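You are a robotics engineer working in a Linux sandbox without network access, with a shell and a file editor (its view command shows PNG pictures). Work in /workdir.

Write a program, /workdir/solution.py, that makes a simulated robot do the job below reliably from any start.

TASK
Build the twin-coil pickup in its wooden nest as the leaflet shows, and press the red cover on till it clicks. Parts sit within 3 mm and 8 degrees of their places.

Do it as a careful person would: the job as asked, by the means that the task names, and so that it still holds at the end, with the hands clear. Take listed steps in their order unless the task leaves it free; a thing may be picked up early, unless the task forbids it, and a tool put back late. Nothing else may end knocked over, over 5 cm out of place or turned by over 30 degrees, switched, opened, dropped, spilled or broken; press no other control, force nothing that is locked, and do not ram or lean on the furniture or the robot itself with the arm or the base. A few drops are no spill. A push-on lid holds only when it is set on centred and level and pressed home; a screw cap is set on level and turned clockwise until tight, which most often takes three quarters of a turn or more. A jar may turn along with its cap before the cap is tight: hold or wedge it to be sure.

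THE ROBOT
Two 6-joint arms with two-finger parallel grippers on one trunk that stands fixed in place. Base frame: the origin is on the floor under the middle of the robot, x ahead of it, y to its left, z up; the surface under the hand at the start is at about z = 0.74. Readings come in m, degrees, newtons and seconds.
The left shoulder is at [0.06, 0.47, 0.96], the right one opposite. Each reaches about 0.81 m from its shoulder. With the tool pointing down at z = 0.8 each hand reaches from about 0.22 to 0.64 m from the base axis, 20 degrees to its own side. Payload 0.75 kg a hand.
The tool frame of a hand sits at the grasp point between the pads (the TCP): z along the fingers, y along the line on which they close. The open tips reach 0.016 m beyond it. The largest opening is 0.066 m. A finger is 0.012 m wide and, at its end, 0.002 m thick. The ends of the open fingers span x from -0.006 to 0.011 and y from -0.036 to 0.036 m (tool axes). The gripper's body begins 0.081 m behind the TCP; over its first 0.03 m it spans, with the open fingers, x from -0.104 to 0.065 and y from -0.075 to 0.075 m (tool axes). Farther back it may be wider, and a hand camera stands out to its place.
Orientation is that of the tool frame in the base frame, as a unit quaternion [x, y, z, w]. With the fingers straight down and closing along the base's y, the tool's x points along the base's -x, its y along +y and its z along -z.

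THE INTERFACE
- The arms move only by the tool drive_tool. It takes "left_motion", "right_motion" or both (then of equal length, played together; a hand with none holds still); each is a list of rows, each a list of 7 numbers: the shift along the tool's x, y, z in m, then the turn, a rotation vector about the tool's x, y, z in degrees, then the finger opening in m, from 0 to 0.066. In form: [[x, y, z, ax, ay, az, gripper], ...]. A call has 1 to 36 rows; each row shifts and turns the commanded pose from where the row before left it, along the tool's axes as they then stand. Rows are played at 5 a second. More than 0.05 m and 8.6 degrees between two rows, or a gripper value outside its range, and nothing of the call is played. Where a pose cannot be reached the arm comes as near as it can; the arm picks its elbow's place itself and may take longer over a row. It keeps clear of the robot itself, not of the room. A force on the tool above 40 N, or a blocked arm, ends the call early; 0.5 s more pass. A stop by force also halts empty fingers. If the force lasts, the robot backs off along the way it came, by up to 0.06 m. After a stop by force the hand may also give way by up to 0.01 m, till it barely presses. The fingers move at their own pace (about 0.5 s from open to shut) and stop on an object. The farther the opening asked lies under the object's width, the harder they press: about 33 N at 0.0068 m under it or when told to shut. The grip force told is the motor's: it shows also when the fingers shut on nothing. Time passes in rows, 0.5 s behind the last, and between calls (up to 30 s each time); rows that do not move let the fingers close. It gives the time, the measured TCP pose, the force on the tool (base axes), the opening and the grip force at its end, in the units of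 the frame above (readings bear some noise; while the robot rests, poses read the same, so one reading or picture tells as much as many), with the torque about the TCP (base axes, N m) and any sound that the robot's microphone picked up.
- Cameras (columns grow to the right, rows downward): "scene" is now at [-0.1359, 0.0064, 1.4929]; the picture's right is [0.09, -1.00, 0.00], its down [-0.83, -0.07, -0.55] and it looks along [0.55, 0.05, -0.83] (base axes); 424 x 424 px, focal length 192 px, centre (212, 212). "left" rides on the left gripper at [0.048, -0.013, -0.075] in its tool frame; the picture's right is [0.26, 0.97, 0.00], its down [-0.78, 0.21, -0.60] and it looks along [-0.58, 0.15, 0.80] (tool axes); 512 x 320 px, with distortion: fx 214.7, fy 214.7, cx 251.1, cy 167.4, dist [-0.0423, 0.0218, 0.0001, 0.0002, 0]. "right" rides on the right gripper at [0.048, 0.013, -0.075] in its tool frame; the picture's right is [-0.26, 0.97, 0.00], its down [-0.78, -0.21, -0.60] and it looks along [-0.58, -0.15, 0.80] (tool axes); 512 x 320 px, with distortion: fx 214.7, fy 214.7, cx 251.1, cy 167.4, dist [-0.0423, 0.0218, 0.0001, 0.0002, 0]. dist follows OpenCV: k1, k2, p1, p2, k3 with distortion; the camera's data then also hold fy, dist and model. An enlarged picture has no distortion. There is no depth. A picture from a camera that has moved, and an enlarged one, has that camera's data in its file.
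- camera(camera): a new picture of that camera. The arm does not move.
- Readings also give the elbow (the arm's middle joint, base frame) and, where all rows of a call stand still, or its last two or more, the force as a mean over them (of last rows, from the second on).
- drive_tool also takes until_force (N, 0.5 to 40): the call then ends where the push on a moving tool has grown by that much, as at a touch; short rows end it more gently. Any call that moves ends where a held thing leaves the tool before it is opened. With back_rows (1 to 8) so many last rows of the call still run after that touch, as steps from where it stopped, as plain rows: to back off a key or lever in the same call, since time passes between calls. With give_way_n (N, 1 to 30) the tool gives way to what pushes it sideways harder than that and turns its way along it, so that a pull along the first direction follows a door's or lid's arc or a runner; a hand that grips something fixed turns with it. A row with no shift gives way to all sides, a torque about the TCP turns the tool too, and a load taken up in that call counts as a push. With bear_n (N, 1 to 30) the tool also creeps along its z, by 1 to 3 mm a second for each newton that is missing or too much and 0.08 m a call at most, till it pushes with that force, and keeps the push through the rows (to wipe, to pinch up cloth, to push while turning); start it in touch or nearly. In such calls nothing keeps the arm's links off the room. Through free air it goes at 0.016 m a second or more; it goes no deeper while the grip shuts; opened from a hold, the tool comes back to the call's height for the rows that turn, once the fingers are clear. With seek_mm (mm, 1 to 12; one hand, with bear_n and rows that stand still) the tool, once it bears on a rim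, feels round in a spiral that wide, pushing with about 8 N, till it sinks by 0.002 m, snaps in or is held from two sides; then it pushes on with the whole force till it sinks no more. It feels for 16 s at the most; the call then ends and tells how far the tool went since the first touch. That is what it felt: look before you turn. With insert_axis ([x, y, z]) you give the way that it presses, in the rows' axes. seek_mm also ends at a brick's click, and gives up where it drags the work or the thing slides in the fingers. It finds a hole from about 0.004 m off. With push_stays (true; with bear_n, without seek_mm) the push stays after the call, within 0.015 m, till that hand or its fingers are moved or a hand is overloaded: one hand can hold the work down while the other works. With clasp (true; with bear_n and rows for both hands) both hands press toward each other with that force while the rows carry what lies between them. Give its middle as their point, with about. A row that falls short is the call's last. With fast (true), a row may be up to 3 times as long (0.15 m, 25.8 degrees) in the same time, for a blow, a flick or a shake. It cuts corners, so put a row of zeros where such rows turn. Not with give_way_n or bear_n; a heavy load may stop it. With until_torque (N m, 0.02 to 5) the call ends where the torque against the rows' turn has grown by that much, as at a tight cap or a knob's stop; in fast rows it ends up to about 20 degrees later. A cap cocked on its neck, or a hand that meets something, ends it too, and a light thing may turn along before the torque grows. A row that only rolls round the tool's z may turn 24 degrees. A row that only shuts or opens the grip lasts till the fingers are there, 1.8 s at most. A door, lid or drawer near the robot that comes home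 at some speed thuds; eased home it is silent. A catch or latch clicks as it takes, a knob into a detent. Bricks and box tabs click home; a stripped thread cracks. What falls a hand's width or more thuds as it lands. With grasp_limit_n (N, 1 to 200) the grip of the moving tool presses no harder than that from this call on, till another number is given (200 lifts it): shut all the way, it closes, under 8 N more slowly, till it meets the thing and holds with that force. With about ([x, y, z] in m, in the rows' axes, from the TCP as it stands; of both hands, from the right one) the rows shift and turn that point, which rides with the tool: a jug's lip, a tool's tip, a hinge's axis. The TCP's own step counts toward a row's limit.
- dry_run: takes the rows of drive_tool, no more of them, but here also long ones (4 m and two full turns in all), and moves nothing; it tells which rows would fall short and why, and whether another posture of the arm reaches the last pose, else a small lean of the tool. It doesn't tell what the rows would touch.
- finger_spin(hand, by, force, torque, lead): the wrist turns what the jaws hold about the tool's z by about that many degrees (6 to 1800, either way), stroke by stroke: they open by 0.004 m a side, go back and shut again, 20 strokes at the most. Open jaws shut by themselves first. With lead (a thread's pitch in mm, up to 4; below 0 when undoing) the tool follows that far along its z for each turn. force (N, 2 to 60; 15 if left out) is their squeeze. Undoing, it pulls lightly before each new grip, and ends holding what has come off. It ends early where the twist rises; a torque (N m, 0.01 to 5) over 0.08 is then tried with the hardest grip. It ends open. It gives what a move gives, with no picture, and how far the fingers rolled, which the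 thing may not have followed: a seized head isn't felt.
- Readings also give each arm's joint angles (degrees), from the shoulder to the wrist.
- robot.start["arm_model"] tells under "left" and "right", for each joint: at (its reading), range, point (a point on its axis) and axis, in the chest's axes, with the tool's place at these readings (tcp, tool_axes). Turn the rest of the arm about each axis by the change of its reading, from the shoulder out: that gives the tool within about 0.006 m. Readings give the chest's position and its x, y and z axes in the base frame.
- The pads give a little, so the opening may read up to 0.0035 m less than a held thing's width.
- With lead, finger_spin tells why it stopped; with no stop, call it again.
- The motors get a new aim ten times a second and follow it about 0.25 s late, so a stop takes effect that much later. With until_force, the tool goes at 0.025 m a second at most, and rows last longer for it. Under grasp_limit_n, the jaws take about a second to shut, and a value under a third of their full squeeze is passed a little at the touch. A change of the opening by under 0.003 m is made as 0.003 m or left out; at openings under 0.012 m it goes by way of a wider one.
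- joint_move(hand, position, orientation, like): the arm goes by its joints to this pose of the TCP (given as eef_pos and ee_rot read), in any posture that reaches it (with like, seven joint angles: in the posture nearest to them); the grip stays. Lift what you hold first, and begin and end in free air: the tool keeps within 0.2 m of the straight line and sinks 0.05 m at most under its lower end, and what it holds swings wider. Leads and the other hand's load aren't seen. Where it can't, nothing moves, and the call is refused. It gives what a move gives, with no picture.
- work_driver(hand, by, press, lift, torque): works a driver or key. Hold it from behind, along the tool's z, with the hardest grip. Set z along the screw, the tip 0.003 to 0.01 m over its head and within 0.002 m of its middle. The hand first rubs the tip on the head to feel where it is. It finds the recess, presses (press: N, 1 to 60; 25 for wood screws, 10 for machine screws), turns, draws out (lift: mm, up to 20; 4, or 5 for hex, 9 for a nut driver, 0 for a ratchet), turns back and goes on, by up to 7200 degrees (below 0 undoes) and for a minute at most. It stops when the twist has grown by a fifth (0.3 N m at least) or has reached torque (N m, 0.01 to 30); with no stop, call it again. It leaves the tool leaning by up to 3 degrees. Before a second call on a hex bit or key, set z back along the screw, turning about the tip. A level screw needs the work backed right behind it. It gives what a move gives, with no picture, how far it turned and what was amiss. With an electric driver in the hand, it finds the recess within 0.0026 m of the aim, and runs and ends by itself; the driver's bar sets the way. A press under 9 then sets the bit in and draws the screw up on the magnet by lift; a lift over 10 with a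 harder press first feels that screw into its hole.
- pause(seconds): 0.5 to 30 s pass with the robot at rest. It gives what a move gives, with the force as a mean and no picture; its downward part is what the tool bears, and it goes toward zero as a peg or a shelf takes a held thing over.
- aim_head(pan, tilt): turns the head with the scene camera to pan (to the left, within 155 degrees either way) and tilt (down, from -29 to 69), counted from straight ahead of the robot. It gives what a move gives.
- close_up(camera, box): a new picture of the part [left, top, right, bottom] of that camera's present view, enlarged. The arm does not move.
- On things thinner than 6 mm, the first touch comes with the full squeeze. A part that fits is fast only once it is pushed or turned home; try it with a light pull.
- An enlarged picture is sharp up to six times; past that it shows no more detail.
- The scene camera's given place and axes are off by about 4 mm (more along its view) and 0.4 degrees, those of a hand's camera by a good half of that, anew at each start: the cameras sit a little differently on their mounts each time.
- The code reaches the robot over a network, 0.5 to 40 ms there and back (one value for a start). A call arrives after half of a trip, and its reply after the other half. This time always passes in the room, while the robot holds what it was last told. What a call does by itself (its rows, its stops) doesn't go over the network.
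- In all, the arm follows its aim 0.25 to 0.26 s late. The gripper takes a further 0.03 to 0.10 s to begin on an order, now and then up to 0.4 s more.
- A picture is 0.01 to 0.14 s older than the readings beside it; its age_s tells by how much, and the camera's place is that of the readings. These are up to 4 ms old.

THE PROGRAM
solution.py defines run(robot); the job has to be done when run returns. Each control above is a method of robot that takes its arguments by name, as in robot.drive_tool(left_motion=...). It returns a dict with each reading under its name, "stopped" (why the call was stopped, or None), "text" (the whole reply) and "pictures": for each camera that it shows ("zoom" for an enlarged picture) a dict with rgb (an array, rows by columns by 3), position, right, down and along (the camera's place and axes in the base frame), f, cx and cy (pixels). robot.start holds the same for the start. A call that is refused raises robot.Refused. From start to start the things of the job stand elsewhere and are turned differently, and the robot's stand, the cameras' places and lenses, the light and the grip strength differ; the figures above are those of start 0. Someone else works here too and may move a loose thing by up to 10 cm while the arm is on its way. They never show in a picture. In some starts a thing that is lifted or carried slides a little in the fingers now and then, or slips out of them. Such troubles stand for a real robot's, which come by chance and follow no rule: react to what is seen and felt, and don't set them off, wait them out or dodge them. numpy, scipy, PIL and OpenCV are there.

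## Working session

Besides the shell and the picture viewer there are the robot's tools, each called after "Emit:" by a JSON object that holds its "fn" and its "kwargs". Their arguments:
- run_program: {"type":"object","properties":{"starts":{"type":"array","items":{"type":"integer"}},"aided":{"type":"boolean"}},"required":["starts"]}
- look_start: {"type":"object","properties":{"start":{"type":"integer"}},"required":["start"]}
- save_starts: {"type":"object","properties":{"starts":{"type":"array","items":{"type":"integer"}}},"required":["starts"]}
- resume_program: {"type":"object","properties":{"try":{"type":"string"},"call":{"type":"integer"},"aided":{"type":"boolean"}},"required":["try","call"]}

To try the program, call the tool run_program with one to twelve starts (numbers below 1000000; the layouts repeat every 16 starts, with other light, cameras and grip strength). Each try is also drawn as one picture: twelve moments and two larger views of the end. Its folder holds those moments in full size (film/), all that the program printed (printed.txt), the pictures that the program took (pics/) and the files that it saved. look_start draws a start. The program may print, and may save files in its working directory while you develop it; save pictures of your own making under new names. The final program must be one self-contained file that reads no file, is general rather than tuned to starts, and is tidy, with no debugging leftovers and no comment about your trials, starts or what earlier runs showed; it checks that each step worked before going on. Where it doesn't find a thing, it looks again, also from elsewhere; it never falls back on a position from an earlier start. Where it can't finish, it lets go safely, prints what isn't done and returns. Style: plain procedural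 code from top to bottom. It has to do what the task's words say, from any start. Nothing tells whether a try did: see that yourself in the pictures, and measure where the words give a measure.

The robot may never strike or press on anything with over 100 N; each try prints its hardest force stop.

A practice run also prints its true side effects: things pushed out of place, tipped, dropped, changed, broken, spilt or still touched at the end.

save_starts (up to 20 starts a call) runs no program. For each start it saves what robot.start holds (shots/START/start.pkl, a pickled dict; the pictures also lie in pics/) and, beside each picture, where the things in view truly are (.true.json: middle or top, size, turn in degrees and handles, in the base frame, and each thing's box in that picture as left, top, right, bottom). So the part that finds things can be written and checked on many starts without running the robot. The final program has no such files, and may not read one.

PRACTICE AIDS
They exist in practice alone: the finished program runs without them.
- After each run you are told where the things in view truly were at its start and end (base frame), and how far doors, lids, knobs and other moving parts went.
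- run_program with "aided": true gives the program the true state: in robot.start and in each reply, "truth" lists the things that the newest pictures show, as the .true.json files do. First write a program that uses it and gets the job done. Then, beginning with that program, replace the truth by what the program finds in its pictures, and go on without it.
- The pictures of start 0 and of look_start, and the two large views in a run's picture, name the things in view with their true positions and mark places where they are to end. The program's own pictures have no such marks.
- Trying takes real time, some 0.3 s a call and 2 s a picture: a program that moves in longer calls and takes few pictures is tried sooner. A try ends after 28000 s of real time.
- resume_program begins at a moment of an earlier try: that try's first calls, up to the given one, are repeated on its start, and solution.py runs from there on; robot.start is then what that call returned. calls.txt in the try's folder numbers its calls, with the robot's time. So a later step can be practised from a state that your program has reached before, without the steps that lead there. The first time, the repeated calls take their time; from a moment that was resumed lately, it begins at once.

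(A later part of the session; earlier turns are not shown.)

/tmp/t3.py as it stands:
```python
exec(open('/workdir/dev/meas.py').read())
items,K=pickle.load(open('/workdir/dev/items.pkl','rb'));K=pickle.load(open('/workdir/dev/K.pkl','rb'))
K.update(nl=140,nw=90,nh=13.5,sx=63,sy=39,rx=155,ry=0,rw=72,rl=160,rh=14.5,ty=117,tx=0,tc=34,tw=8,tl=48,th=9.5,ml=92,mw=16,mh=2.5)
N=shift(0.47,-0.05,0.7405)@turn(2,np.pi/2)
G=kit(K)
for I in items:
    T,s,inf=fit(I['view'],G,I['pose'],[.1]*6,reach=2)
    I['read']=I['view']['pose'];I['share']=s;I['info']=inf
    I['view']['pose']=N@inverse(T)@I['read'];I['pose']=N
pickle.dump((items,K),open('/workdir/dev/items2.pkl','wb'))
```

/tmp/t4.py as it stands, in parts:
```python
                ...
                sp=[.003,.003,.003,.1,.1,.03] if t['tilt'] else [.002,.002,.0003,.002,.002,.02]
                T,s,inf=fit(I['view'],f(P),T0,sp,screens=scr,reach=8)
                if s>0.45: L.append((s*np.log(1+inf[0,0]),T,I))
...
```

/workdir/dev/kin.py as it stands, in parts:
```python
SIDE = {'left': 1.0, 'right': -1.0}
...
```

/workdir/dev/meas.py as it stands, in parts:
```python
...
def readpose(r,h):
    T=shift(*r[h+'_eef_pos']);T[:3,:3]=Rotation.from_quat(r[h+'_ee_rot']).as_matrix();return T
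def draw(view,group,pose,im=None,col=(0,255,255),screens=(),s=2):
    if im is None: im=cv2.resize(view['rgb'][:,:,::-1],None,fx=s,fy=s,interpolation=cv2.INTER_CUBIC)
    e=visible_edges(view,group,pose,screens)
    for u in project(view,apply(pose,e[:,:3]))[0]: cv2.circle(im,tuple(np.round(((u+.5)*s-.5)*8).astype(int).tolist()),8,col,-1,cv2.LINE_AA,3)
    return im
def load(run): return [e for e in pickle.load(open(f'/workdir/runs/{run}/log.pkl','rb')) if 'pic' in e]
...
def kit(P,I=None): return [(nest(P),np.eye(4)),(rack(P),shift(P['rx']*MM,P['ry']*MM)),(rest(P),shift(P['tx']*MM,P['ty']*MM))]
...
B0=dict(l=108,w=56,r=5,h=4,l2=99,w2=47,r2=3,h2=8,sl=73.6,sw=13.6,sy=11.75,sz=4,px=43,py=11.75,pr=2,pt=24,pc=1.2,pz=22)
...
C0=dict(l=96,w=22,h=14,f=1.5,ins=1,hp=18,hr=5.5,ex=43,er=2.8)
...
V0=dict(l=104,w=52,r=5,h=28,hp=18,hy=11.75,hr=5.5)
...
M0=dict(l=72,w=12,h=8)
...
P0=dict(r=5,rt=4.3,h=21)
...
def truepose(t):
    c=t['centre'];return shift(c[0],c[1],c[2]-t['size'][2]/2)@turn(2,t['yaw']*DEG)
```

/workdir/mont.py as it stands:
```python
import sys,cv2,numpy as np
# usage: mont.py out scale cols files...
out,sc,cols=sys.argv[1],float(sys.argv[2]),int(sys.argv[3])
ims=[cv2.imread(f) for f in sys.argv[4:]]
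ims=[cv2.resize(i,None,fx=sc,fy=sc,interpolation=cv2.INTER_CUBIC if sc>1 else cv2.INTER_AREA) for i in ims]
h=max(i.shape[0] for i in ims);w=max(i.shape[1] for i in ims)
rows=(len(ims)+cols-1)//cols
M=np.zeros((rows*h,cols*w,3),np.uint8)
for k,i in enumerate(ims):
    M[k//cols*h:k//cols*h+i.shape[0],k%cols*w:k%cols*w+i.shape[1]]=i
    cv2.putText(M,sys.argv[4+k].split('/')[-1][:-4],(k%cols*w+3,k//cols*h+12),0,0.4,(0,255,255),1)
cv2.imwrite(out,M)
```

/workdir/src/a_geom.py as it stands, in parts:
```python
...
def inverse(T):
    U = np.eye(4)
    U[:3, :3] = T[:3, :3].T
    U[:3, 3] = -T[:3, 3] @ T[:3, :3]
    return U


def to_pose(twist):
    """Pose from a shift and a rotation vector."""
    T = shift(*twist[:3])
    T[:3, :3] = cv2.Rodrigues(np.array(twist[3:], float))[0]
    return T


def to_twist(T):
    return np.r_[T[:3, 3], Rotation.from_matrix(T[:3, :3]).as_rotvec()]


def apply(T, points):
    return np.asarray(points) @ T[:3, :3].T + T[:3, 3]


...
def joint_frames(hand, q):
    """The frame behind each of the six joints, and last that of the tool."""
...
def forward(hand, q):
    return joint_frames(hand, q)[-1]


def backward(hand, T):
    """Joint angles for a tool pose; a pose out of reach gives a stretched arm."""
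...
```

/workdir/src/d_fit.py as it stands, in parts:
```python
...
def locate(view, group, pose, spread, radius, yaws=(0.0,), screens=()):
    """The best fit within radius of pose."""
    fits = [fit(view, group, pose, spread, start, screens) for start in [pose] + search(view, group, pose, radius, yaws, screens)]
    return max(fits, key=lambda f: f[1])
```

```bash
cd /workdir; cat > /tmp/t5.py <<'E'
exec(open('/workdir/dev/meas.py').read())
items,K=pickle.load(open('/workdir/dev/items2.pkl','rb'))
N=items[0]['pose'];scr=[(f,N@a) for f,a in kit(K)]
ims=[]
for run in ['010_start0','010_start18']:
    L=load(run)
    tr={}
    for e in L[:3]:
        for t in e['truth']: tr[tuple(t['centre'])]=t
    for t in tr.values(): print(t['name'],t['centre'],t.get('yaw'),t.get('tilt'))
    for I in items:
        if I['run']==run and I['key'][1] in (13,83):
            im=draw(I['view'],kit(K),N,s=1.5)
            for t in tr.values():
                for name,f,P in [('base',basef,B0),('coil',coilf,C0),('cover',coverf,V0),('magnet',magf,M0),('pole',polef,P0)]:
                    if name in t['name']: draw(I['view'],f(P),truepose(t),im,(255,0,255),s=1.5)
            ims.append(im)
cv2.imwrite('/tmp/q1.png',np.vstack([np.hstack(ims[:2]),np.hstack(ims[2:4])]))
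E
python3 /tmp/t5.py
```

```text
green pickup base [0.358, -0.019, 0.762] -92.0 0
grey bar magnet [0.298, -0.211, 0.744] -68.0 0
wound coil [0.549, -0.199, 0.747] -120.0 0
grey bar magnet [0.478, -0.179, 0.744] 65.0 0
wound coil [0.39, -0.213, 0.747] -168.0 0
steel pole piece [0.509, 0.055, 0.75] -70.0 0
steel pole piece [0.614, 0.176, 0.75] 100.0 0
steel pole piece [0.63, -0.169, 0.75] -125.0 0
steel pole piece [0.418, 0.168, 0.75] 98.0 0
steel pole piece [0.43, 0.027, 0.75] -172.0 0
steel pole piece [0.33, 0.075, 0.75] -76.0 0
steel pole piece [0.366, 0.162, 0.75] -156.0 0
steel pole piece [0.302, 0.164, 0.75] -58.0 0
red pickup cover [0.619, -0.021, 0.754] 89.0 0
tapered control panel [0.37, 0.4, 0.751] -90.0 0
brown carton left bottom flap [0.378, -0.565, 0.748] None None
green pickup base [0.341, 0.024, 0.757] -94.0 6
grey bar magnet [0.629, -0.087, 0.744] 55.0 0
wound coil [0.388, -0.155, 0.747] 150.0 0
grey bar magnet [0.638, -0.214, 0.744] 67.0 0
wound coil [0.549, -0.181, 0.747] 152.0 0
steel pole piece [0.536, 0.179, 0.75] -156.0 0
steel pole piece [0.624, 0.125, 0.75] 26.0 0
steel pole piece [0.633, -0.038, 0.75] 166.0 0
steel pole piece [0.433, 0.171, 0.75] -38.0 0
steel pole piece [0.576, 0.209, 0.75] 84.0 0
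steel pole piece [0.412, 0.054, 0.75] 154.0 0
steel pole piece [0.394, -0.003, 0.75] 174.0 0
red pickup cover [0.615, 0.043, 0.754] -68.0 0
tapered control panel [0.37, 0.4, 0.751] -90.0 0
brown carton left bottom flap [0.378, -0.565, 0.748] None None
brown carton front bottom flap [0.374, -0.595, 0.742] None None
steel pole piece [0.306, 0.139, 0.75] 91.0 0
```

View /tmp/q1.png

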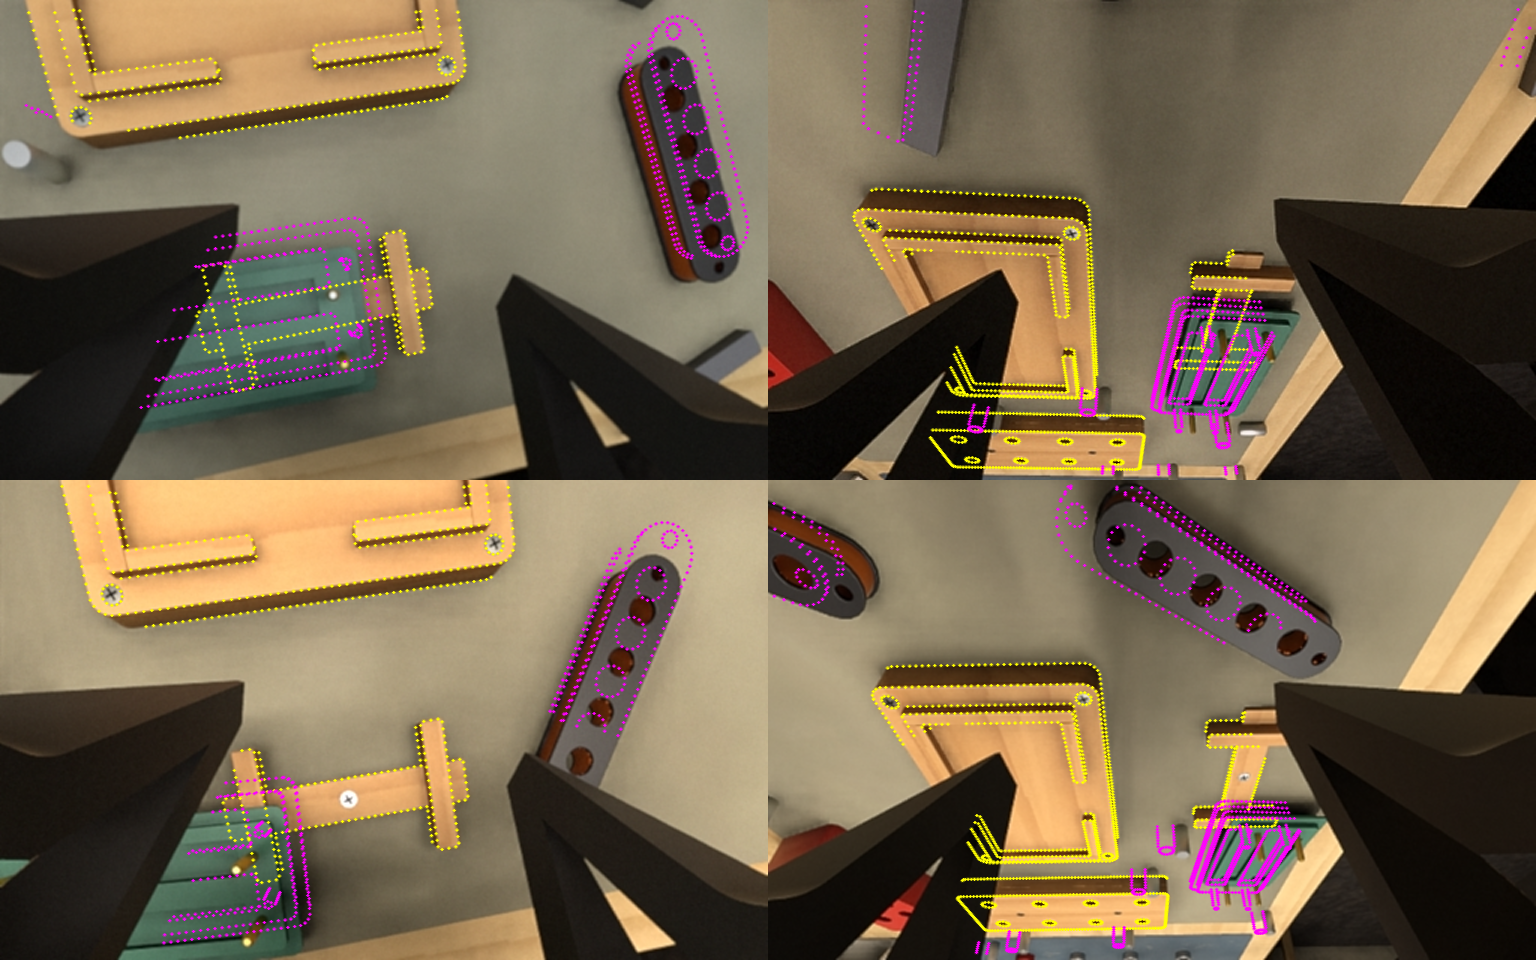

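```bash
cd /workdir; cat > /tmp/t6.py <<'E'
exec(open('/workdir/dev/meas.py').read())
items,K=pickle.load(open('/workdir/dev/items2.pkl','rb'))
N=items[0]['pose'];G=kit(K)
out=[]
for I in items:
    if I['h']=='scene': continue
    T,s,inf=fit(I['view'],G[:2],N,[.1]*6,reach=3)
    sd=np.sqrt(np.diag(np.linalg.inv(inf+np.eye(6))))
    if s>0.7 and sd[3:].max()<0.003:
        R,s2,inf2=locate(I['view'],G[2:],T,[.02,.02,1e-5,1e-5,1e-5,1e-5],0.012,screens=[(f,T@a) for f,a in G[:2]])
        if s2>0.6: out.append(np.r_[(inverse(T)@R)[:2,3]*1e3,s,s2])
print(np.array(out))
E
python3 /tmp/t6.py
```

```text
[[  0.    11.93   0.79   0.97]
 [  0.46  -0.57   0.86   0.64]
 [ -0.41  -0.22   0.86   0.99]
 [ -0.06   0.15   0.7    0.6 ]
 [ -0.04  -0.01   0.9    0.76]
 [  0.09   0.07   0.89   0.66]
 [  0.04  -3.33   0.89   0.64]
 [  0.02   0.04   0.88   0.65]
 [  0.09   0.03   0.88   0.65]
 [ -0.14   0.28   0.86   0.87]
 [ -0.11   0.05   0.82   0.75]
 [ -0.09   0.25   0.9    0.93]
 [  0.07  -0.02   0.85   0.72]
 [  0.3   -0.3    0.91   0.63]
 [ -0.07   0.04   0.87   0.8 ]
 [-14.81  18.57   0.85   0.62]
 [ -0.38   0.15   0.85   0.91]
 [ -0.34  -0.04   0.86   0.62]
 [ -0.52  -0.45   0.88   0.68]
 [  0.04   0.09   0.79   0.65]
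 [  0.23  -0.21   0.8    0.72]
 [  0.03   0.06   0.89   0.76]
 [ -0.     0.23   0.93   0.71]
 [ -0.14  -0.14   0.86   0.99]
 [ -0.06  -0.03   0.86   0.92]
 [ -0.27  -0.35   0.8    0.87]
 [ -0.04   0.14   0.78   0.88]
 [ -0.19   0.33   0.75   0.88]
 [ -0.21   0.14   0.87   0.93]
 [ -0.    -0.08   0.9    0.99]
 [ -0.26  -0.05   0.87   0.67]
 [ -0.15  -0.04   0.91   0.75]
 [  0.02   0.08   0.87   0.82]
 [  0.08   0.05   0.83   0.81]]
```

```bash
cd /workdir; sed -i "s/N=shift(0.47,-0.05,0.7405)/N=shift(0.48,-0.053,0.7405)/; s/I\['pose'\]=N$/I['pose']=N;I['view']['fingers']=I['view']['fingers']@T@inverse(N)/" /tmp/t3.py; sed -i "s/T,s,inf=fit(I\['view'\],f(P),T0,sp,screens=scr,reach=8)/T,s,inf=locate(I['view'],f(P),T0,sp,0.005,screens=scr)/; s/hp=18/hp=19/" /tmp/t4.py; sed -i 's/hp=18/hp=19/g' dev/meas.py; python3 /tmp/t3.py; (timeout 500 python3 /tmp/t4.py base &  timeout 500 python3 /tmp/t4.py coil cover magnet pole; wait)
```

```text
coil 31
med 0.336 l=95.891 w=21.831 f=1.202 ins=1.796 hp=18.970 hr=5.006 ex=41.933 er=2.402
med 0.309 l=95.839 w=21.818 f=1.195 ins=1.948 hp=18.972 hr=5.004 ex=41.929 er=2.401
{('010_start0', 2): array([ 549.45, -197.07,  740.  ,    0.  ]), ('010_start0', 4): array([ 390.02, -210.61,  740.  ,    0.  ]), ('010_start18', 2): array([ 388.14, -153.2 ,  740.  ,    0.  ]), ('010_start18', 4): array([ 549.18, -179.03,  740.  ,    0.  ])}
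cover 29
med 0.169 l=103.931 w=51.803 r=5.504 hp=18.988 hy=11.564 hr=5.258
med 0.169 l=103.931 w=51.803 r=5.504 hp=18.988 hy=11.564 hr=5.258
{('010_start0', 13): array([618.93, -18.85, 740.  ,   0.  ]), ('010_start18', 13): array([614.79,  44.74, 740.  ,   0.  ])}
magnet 26
med 0.179 l=71.829 w=11.818 h=7.665
med 0.181 l=71.826 w=11.811 h=7.671
{('010_start0', 1): array([ 298.17, -208.97,  740.  ,    0.  ]), ('010_start0', 3): array([ 478.02, -177.04,  740.  ,    0.  ]), ('010_start18', 1): array([628.78, -85.3 , 740.  ,   0.  ]), ('010_start18', 3): array([ 637.51, -210.92,  740.  ,    0.  ])}
pole 43
med 0.185 r=4.689 rt=3.970 h=21.693
med 0.18 r=4.688 rt=3.966 h=21.704
{('010_start0', 5): array([508.98,  57.09, 739.5 ,   0.  ]), ('010_start0', 8): array([418.26, 169.65, 739.5 ,   0.  ]), ('010_start0', 9): array([429.86,  28.51, 739.5 ,   0.  ]), ('010_start0', 10): array([328.3 ,  81.07, 739.5 ,   0.  ]), ('010_start0', 11): array([366.47, 164.18, 739.5 ,   0.  ]), ('010_start0', 12): array([302.82, 165.9 , 739.5 ,   0.  ]), ('010_start18', 5): array([536.19, 180.67, 739.5 ,   0.  ]), ('010_start18', 7): array([632.87, -36.3 , 739.5 ,   0.  ]), ('010_start18', 8): array([306.59, 140.6 , 739.5 ,   0.  ]), ('010_start18', 9): array([433.4 , 172.38, 739.5 ,   0.  ]), ('010_start18', 11): array([411.68,  56.23, 739.5 ,   0.  ]), ('010_start18', 12): array([394.  ,  -1.15, 739.5 ,   0.  ])}
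base 35
med 0.214 l=107.992 w=56.132 r=4.447 h=0.083 l2=98.586 w2=46.787 r2=3.260 h2=4.074 sl=73.363 sw=13.468 sy=11.632 sz=0.171 px=42.017 py=11.614 pr=1.883 pt=21.741 pc=1.123
med 0.206 l=107.974 w=56.134 r=4.422 h=0.031 l2=98.595 w2=46.771 r2=3.248 h2=4.007 sl=73.349 sw=13.461 sy=11.628 sz=0.119 px=42.010 py=11.612 pr=1.884 pt=21.741 pc=1.123
{('010_start0', 0): array([358.37, -16.77, 752.02,   0.1 ]), ('010_start18', 0): array([341.38,  25.1 , 747.66,   6.01])}
```

```bash
cd /workdir; python3 mont.py /tmp/q2.png 0.8 1 /tmp/q_base.png /tmp/q_pole.png
```

```text
(no output)
```

View /tmp/q2.png

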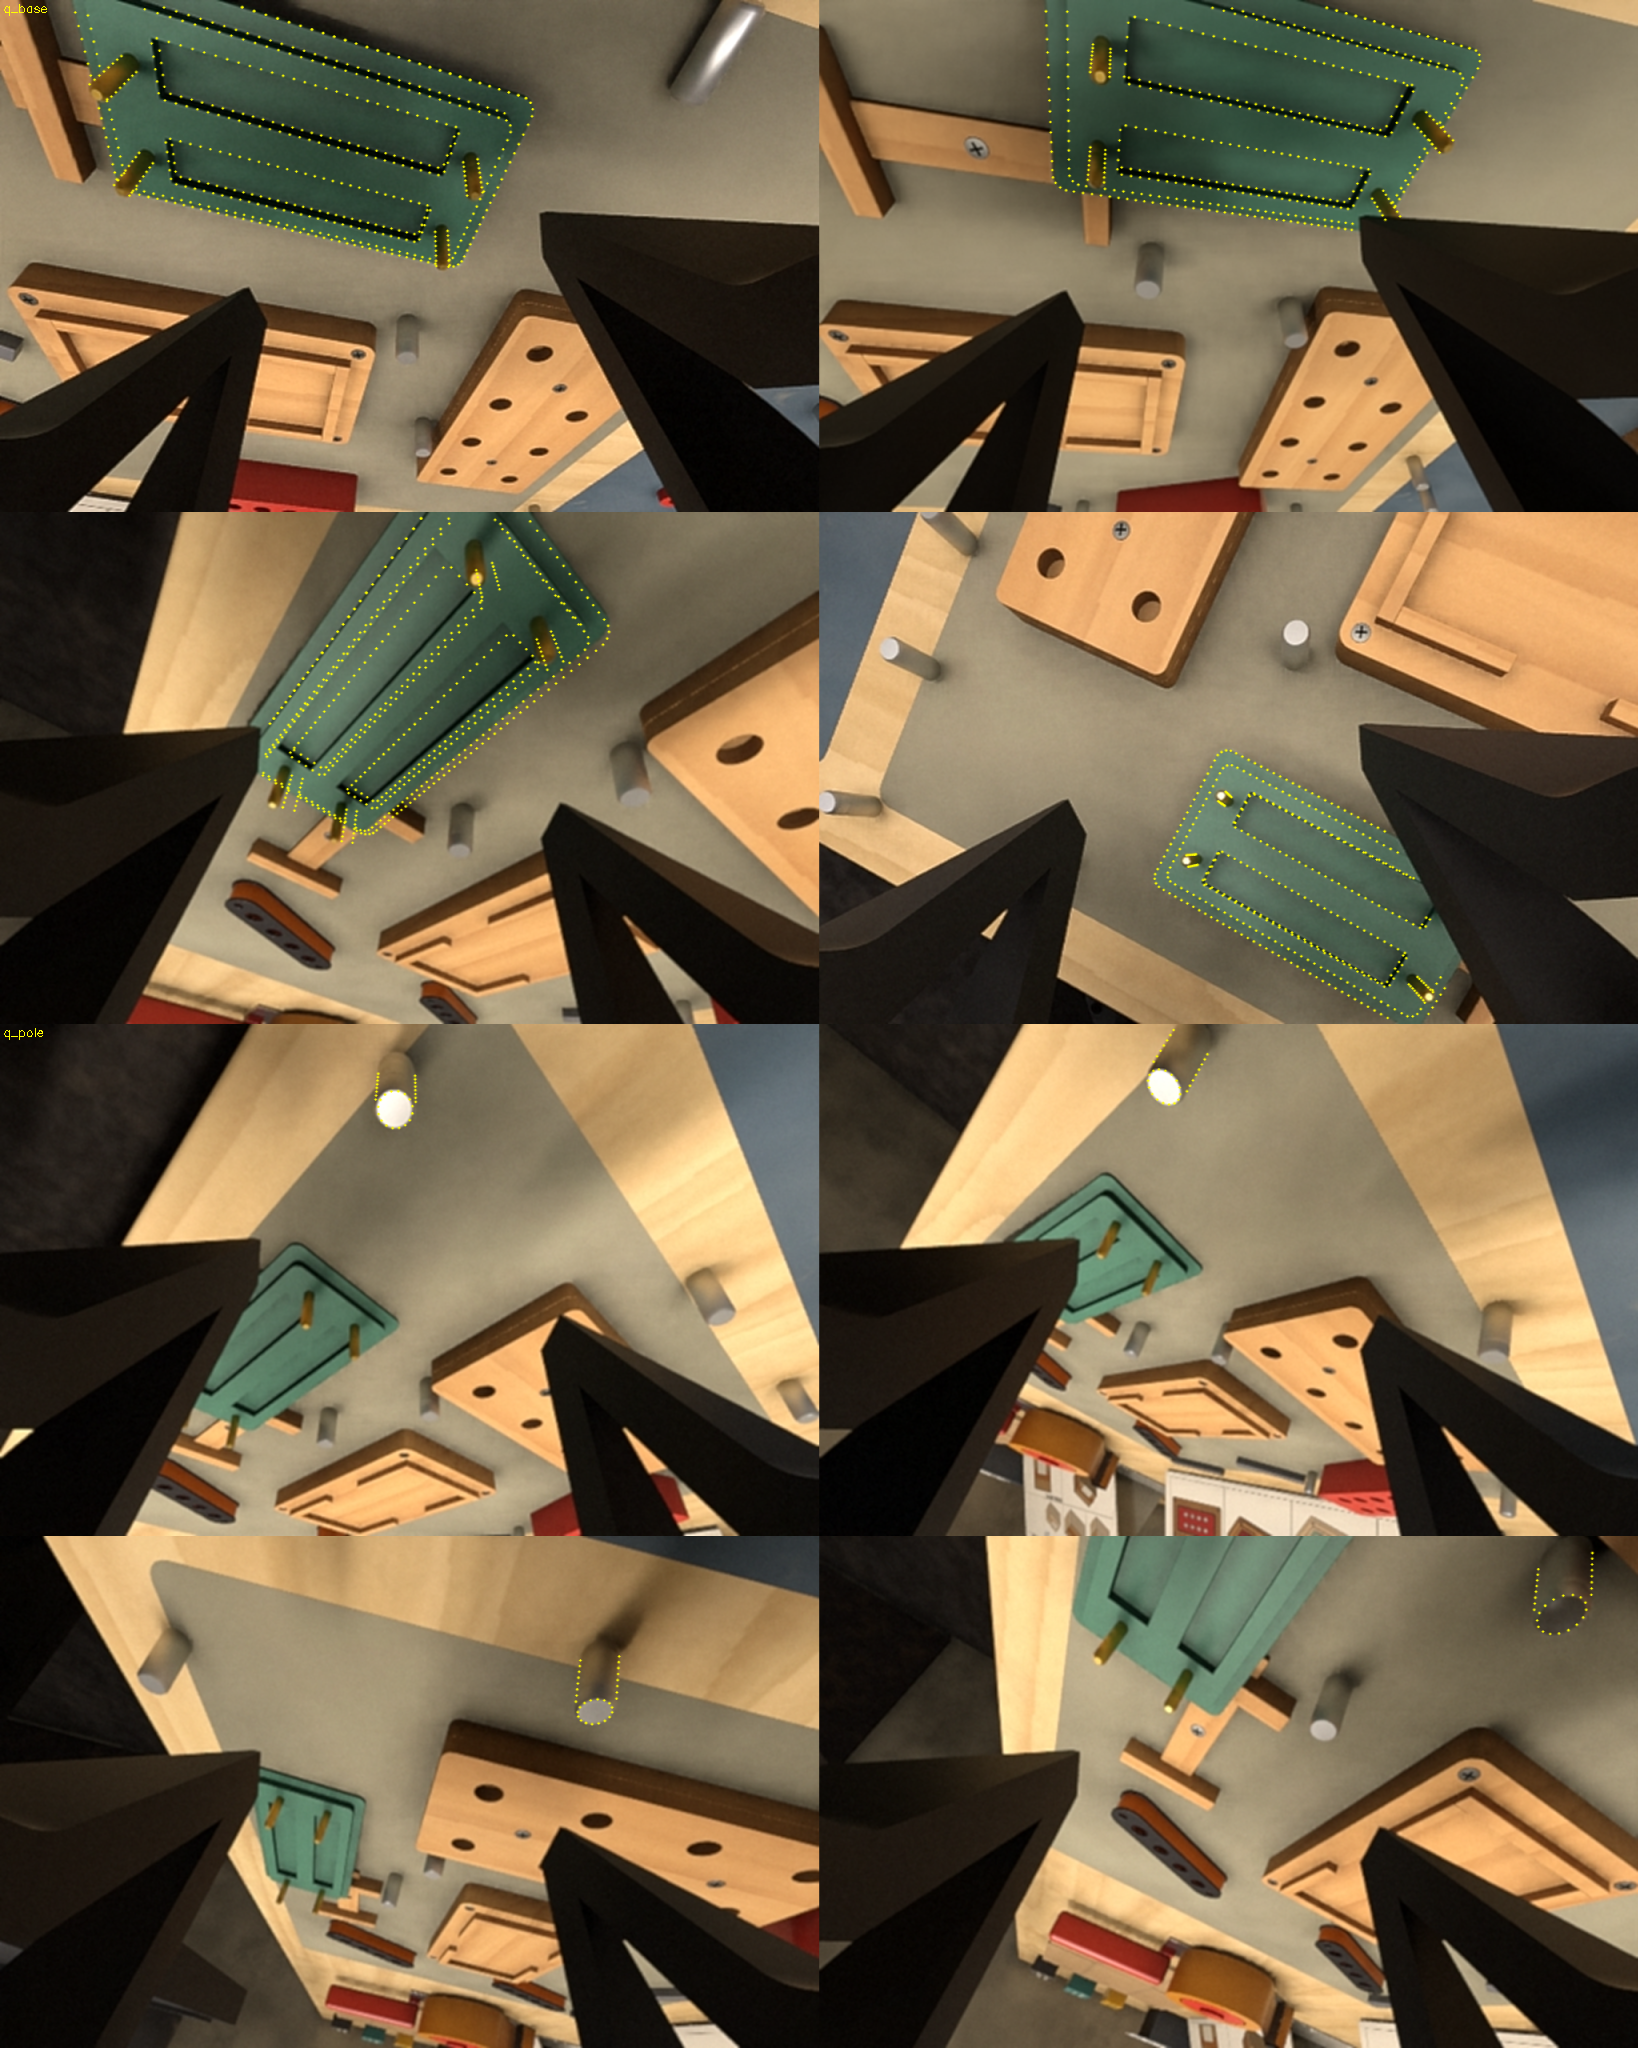

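```bash
cd /workdir
sed -i "s/N=shift(0.48,-0.053,0.7405)/N=shift(0.48,-0.055,0.7405)/" /tmp/t3.py; python3 /tmp/t3.py
cat > /tmp/t7.py <<'E'
exec(open('/workdir/dev/meas.py').read())
from scipy.optimize import least_squares
items,K=pickle.load(open('/workdir/dev/items2.pkl','rb'))
N=items[0]['pose']
def torque(h,q):
    Fr=joint_frames(h,q);ms=[(1,[0.01,0,0.2],0.8),(2,[0,0,0.15],0.7),(5,[0,0,0.08],0.9)]
    t=np.zeros(6)
    for j in range(6):
        ax=Fr[j][:3,2]*-SIDE[h] if j in(0,3,5) else Fr[j][:3,1]
        for k,c,m in ms:
            if k>=j: t[j]+=ax@np.cross(apply(Fr[k],c)-Fr[j][:3,3],[0,0,-9.8*m])
    return t
for run in ['010_start0','010_start18']:
  for h in SIDE:
    S=[I for I in items if I['run']==run and I['h']==h]
    for I in S:
        I['T']=readpose(I['r'],h);I['q']=backward(h,I['T']);I['tau']=torque(h,I['q']);I['mount']=inverse(I['T'])@I['read']
        I['sd']=np.sqrt(np.diag(np.linalg.inv(I['info']+np.eye(6))))
    S=[I for I in S if I['share']>0.6 and I['sd'][3:].max()<0.004]
    def res(x,S=S):
        r=[]
        for I in S:
            q=I['q']+x[:6]+np.r_[0,x[12:16],0]*I['tau']+x[22:28]*(I['q']-S[0]['q'])
            C=to_pose(x[16:22])@forward(h,q)@to_pose(x[6:12])
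            e=to_twist(inverse(C)@I['view']['pose']@inverse(I['mount']))
            r.append(np.r_[C[:3,:3]@e[:3]/MM,e[3:]/DEG*3])
        return np.array(r)
    print(run,h,len(S),'raw mean',res(np.zeros(28)).mean(0)/[1,1,1,3,3,3],'sd',res(np.zeros(28)).std(0)/[1,1,1,3,3,3])
    for name,sd in [('off+mount',[.05]*6+[.003]*3+[.006]*3+[1e-7]*16),('+sag',[.05]*6+[.003]*3+[.006]*3+[.05]*4+[1e-7]*12),('+base',[.05]*6+[.003]*3+[.006]*3+[.05]*4+[.01]*6+[1e-7]*6),('+gain',[.05]*6+[.003]*3+[.006]*3+[.05]*4+[1e-7]*6+[.03]*6)]:
        sd=np.array(sd)
        o=least_squares(lambda y:np.r_[res(y*sd).ravel(),y*.5],np.zeros(28),loss='soft_l1');x=o.x*sd;r=res(x)
        print('  ',name,'mad',1.48*np.median(np.abs(r),0)/[1,1,1,3,3,3],'off',x[:6]/DEG,'mnt',x[6:9]/MM,x[9:12]/DEG,'sag',x[12:16]/DEG,x[16:22]*1e3 if name=='+base' else x[22:]*100)
        if name=='+sag': xs=x
    if 1:
      for I in S:
        k=(I['key'][1]-3)%61
        if 40<=k<58 and run=='010_start0':
            T=I['view']['pose']@inverse(I['mount'])@inverse(to_pose(xs[6:12]))
            print(k,(backward(h,T)-I['q'])/DEG,I['q']/DEG)
E
python3 /tmp/t7.py
```

```text
010_start0 left 49 raw mean [-1.17 -1.19 -0.41  0.54  0.26  0.87] sd [3.16 2.06 1.62 1.37 0.92 0.36]
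   off+mount mad [0.3  0.18 0.45 0.2  0.07 0.08] off [ 0.58 -0.21  0.82 -1.67 -1.75  0.74] mnt [-0.07 -0.06 -1.3 ] [ 0.2  -0.04 -0.01] sag [ 0.  0. -0.  0.] [-0.  0. -0.  0. -0.  0.]
   +sag mad [0.29 0.15 0.42 0.2  0.08 0.07] off [ 0.58 -0.68  1.32 -1.69 -1.8   0.75] mnt [-0.18 -0.06 -1.01] [ 0.2  -0.05 -0.01] sag [ 0.05 -0.14 -0.14  0.39] [ 0. -0. -0. -0.  0.  0.]
   +base mad [0.18 0.16 0.15 0.09 0.07 0.03] off [ 0.3  -0.01  0.91 -1.41 -1.94  0.46] mnt [-0.13 -0.07 -0.13] [ 0.13 -0.02 -0.01] sag [0.   0.01 0.14 0.15] [ 2.59  0.13  1.57  1.38 -4.86 -1.41]
   +gain mad [0.25 0.16 0.42 0.2  0.08 0.06] off [ 0.58 -1.17  1.66 -1.69 -1.75  0.69] mnt [-0.22 -0.04 -0.72] [ 0.2  -0.04 -0.01] sag [ 0.11 -0.24 -0.05  0.59] [ 0.08 -0.42 -0.03 -0.03  0.15  0.03]
40 [ 0.58 -0.31  0.88 -1.69 -1.8   0.83] [ 36.52  32.09  86.56  17.35  42.05 145.25]
41 [ 0.63 -0.31  0.87 -1.84 -1.79  0.97] [ 36.55  32.07  86.61  16.75  41.8  146.16]
45 [ 0.63 -0.31  0.89 -1.85 -1.79  0.96] [ 36.48  32.18  86.45  17.66  41.67 145.43]
46 [ 0.57 -0.3   0.86 -1.71 -1.75  0.84] [ 36.76  32.2   86.36  16.86  41.68 146.03]
47 [ 0.52 -0.21  0.74 -1.54 -1.65  0.69] [ 36.48  32.25  86.29  16.75  41.56 146.28]
48 [ 0.57 -0.28  0.81 -1.78 -1.73  0.87] [ 36.51  34.44  86.27  16.57  41.76 146.36]
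49 [ 0.64 -0.34  0.96 -1.86 -1.93  0.97] [ 36.5   31.9   86.45  17.11  41.32 145.89]
50 [ 0.58 -0.32  0.91 -1.72 -1.8   0.84] [ 36.54  32.13  86.72  16.99  41.54 145.94]
51 [ 0.64 -0.37  0.96 -1.84 -1.86  0.94] [ 36.48  32.16  85.86  17.22  41.67 145.71]
52 [ 0.64 -0.31  0.9  -1.85 -1.84  0.97] [ 36.55  32.21  85.94  16.94  41.73 146.28]
53 [ 0.6  -0.32  0.91 -1.74 -1.8   0.85] [ 36.49  32.22  85.97  17.02  41.82 146.02]
54 [ 0.57 -0.27  0.81 -1.7  -1.72  0.82] [ 36.51  32.26  86.04  17.21  41.85 145.81]
55 [ 0.54 -0.27  0.8  -1.63 -1.66  0.76] [ 36.49  32.31  85.94  17.06  41.67 145.87]
56 [ 0.55 -0.24  0.8  -1.62 -1.72  0.77] [ 36.47  32.34  85.94  17.06  41.73 145.95]
57 [ 0.56 -0.26  0.76 -1.68 -1.66  0.82] [ 36.47  32.36  85.96  17.24  41.71 145.83]
010_start0 right 49 raw mean [ 0.34 -0.25  1.33 -0.23 -0.49 -1.21] sd [4.92 1.59 1.52 1.03 0.83 0.38]
   off+mount mad [0.44 0.38 0.24 0.14 0.12 0.07] off [ 0.28  0.49 -1.11 -1.22  1.38 -0.1 ] mnt [-0.78  0.43 -1.39] [ 0.16 -0.07 -0.  ] sag [-0. -0.  0.  0.] [-0. -0.  0.  0. -0.  0.]
   +sag mad [0.35 0.36 0.33 0.08 0.12 0.07] off [ 0.27  0.06  0.42 -1.2   1.46 -0.13] mnt [-1.15  0.24 -1.62] [ 0.15 -0.07 -0.  ] sag [ 0.07 -0.5  -0.14  0.37] [-0.  0.  0.  0. -0.  0.]
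   +base mad [0.21 0.16 0.16 0.08 0.04 0.04] off [ 0.46 -0.07 -0.17 -1.3   1.1   0.03] mnt [-1.06  0.41 -0.73] [ 0.11 -0.02  0.  ] sag [ 0.02 -0.09  0.08  0.2 ] [-0.14  0.53  1.8   0.4   3.15  0.28]
   +gain mad [0.28 0.33 0.29 0.09 0.1  0.05] off [ 0.27 -0.23 -0.74 -1.21  1.4  -0.18] mnt [-1.03  0.28 -2.01] [ 0.14 -0.06 -0.  ] sag [ 0.11 -0.2   0.29  0.3 ] [-0.21 -0.07  0.75  0.26  0.44  0.03]
40 [ 0.25  0.64 -1.39 -1.16  1.56 -0.12] [ 46.01  42.89  72.5   15.56  49.84 148.49]
46 [ 0.21  0.64 -1.38 -1.14  1.6  -0.16] [ 46.42  42.32  72.92  15.59  50.01 148.75]
47 [ 0.22  0.66 -1.43 -1.15  1.62 -0.15] [ 45.97  42.26  72.9   15.48  49.92 148.79]
48 [ 0.25  0.57 -1.27 -1.16  1.5  -0.14] [ 46.15  42.83  72.8   15.53  49.74 149.02]
49 [ 0.21  0.69 -1.48 -1.09  1.65 -0.18] [ 46.18  40.4   72.61  15.32  50.13 149.03]
50 [ 0.2   0.64 -1.41 -1.1   1.61 -0.19] [ 46.14  40.53  72.8   15.57  50.02 148.91]
51 [ 0.22  0.66 -1.41 -1.1   1.59 -0.17] [ 46.17  40.59  72.52  15.62  49.79 148.82]
52 [ 0.21  0.68 -1.43 -1.13  1.6  -0.16] [ 46.16  40.6   72.65  15.99  49.73 148.61]
53 [ 0.21  0.64 -1.39 -1.09  1.63 -0.18] [ 46.17  40.62  72.7   15.4   49.95 148.93]
54 [ 0.22  0.66 -1.42 -1.14  1.62 -0.15] [ 46.17  40.68  72.71  15.59  50.12 148.74]
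55 [ 0.22  0.62 -1.34 -1.12  1.58 -0.18] [ 46.17  40.65  72.73  15.41  49.43 148.79]
56 [ 0.23  0.62 -1.31 -1.11  1.55 -0.18] [ 46.2   40.76  72.58  15.42  50.25 148.99]
57 [ 0.23  0.62 -1.41 -1.17  1.67 -0.11] [ 46.19  40.71  72.78  15.68  49.84 148.19]
010_start18 left 50 raw mean [ 1.    1.28 -4.08  0.32 -0.49  0.65] sd [2.42 2.2  1.66 1.04 1.44 0.46]
   off+mount mad [0.36 0.84 0.41 0.16 0.25 0.12] off [ 0.29  0.66 -0.72 -2.01  0.91  0.95] mnt [-1.42 -1.24  0.73] [ 0.04 -0.11 -0.01] sag [-0. -0. -0. -0.] [-0. -0.  0.  0. -0.  0.]
   +sag mad [0.32 0.65 0.38 0.22 0.19 0.11] off [ 0.3   0.22  1.02 -2.07  0.94  0.99] mnt [-2.06 -1.21  0.68] [ 0.03 -0.14 -0.01] sag [ 0.07 -0.56 -0.44  0.55] [-0. -0. -0. -0. -0.  0.]
   +base mad [0.2  0.2  0.21 0.06 0.08 0.03] off [ 0.32  0.4   0.18 -1.84  0.47  1.08] mnt [-1.98 -1.62  2.05] [ 0.05 -0.02 -0.02] sag [-0.02  0.07  0.26  0.1 ] [ 7.06  0.26  1.1   1.79 -4.82 -3.38]
   +gain mad [0.2  0.38 0.24 0.2  0.22 0.1 ] off [ 0.23  0.68 -0.54 -2.07  1.01  0.86] mnt [-1.95 -1.42 -0.52] [ 0.05 -0.1  -0.01] sag [ 0.04 -0.22  0.14  0.59] [-0.7   0.55  0.81  0.23  0.7   0.08]
010_start18 right 48 raw mean [0.42 1.   4.26 0.69 0.52 2.8 ] sd [2.55 1.28 0.95 1.14 1.34 0.49]
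   off+mount mad [0.38 0.79 0.57 0.14 0.23 0.14] off [-0.32 -0.44  0.32  1.83 -0.74  1.4 ] mnt [-0.79  1.04 -0.75] [0.18 0.02 0.02] sag [ 0.  0. -0. -0.] [ 0.  0. -0. -0.  0. -0.]
   +sag mad [0.32 0.67 0.41 0.23 0.19 0.09] off [-0.32 -0.28 -1.26  1.85 -0.79  1.42] mnt [-0.33  1.08 -0.25] [0.19 0.03 0.02] sag [-0.04  0.52  0.51 -0.63] [ 0. -0. -0.  0.  0. -0.]
   +base mad [0.24 0.17 0.2  0.09 0.04 0.04] off [-0.34 -0.47 -0.31  1.59 -0.52  1.27] mnt [-0.58  0.72 -0.29] [ 0.15 -0.07  0.02] sag [ 0.02 -0.03  0.11  0.07] [-8.85  1.1   0.92  1.47  7.51 -4.07]
   +gain mad [0.27 0.37 0.43 0.21 0.17 0.09] off [-0.33 -1.87  1.76  1.86 -0.69  1.46] mnt [-0.51  1.01  0.26] [0.19 0.01 0.02] sag [ 0.13 -0.28  0.12 -0.38] [ 0.31 -2.22 -1.56 -0.18 -0.88 -0.04]
```

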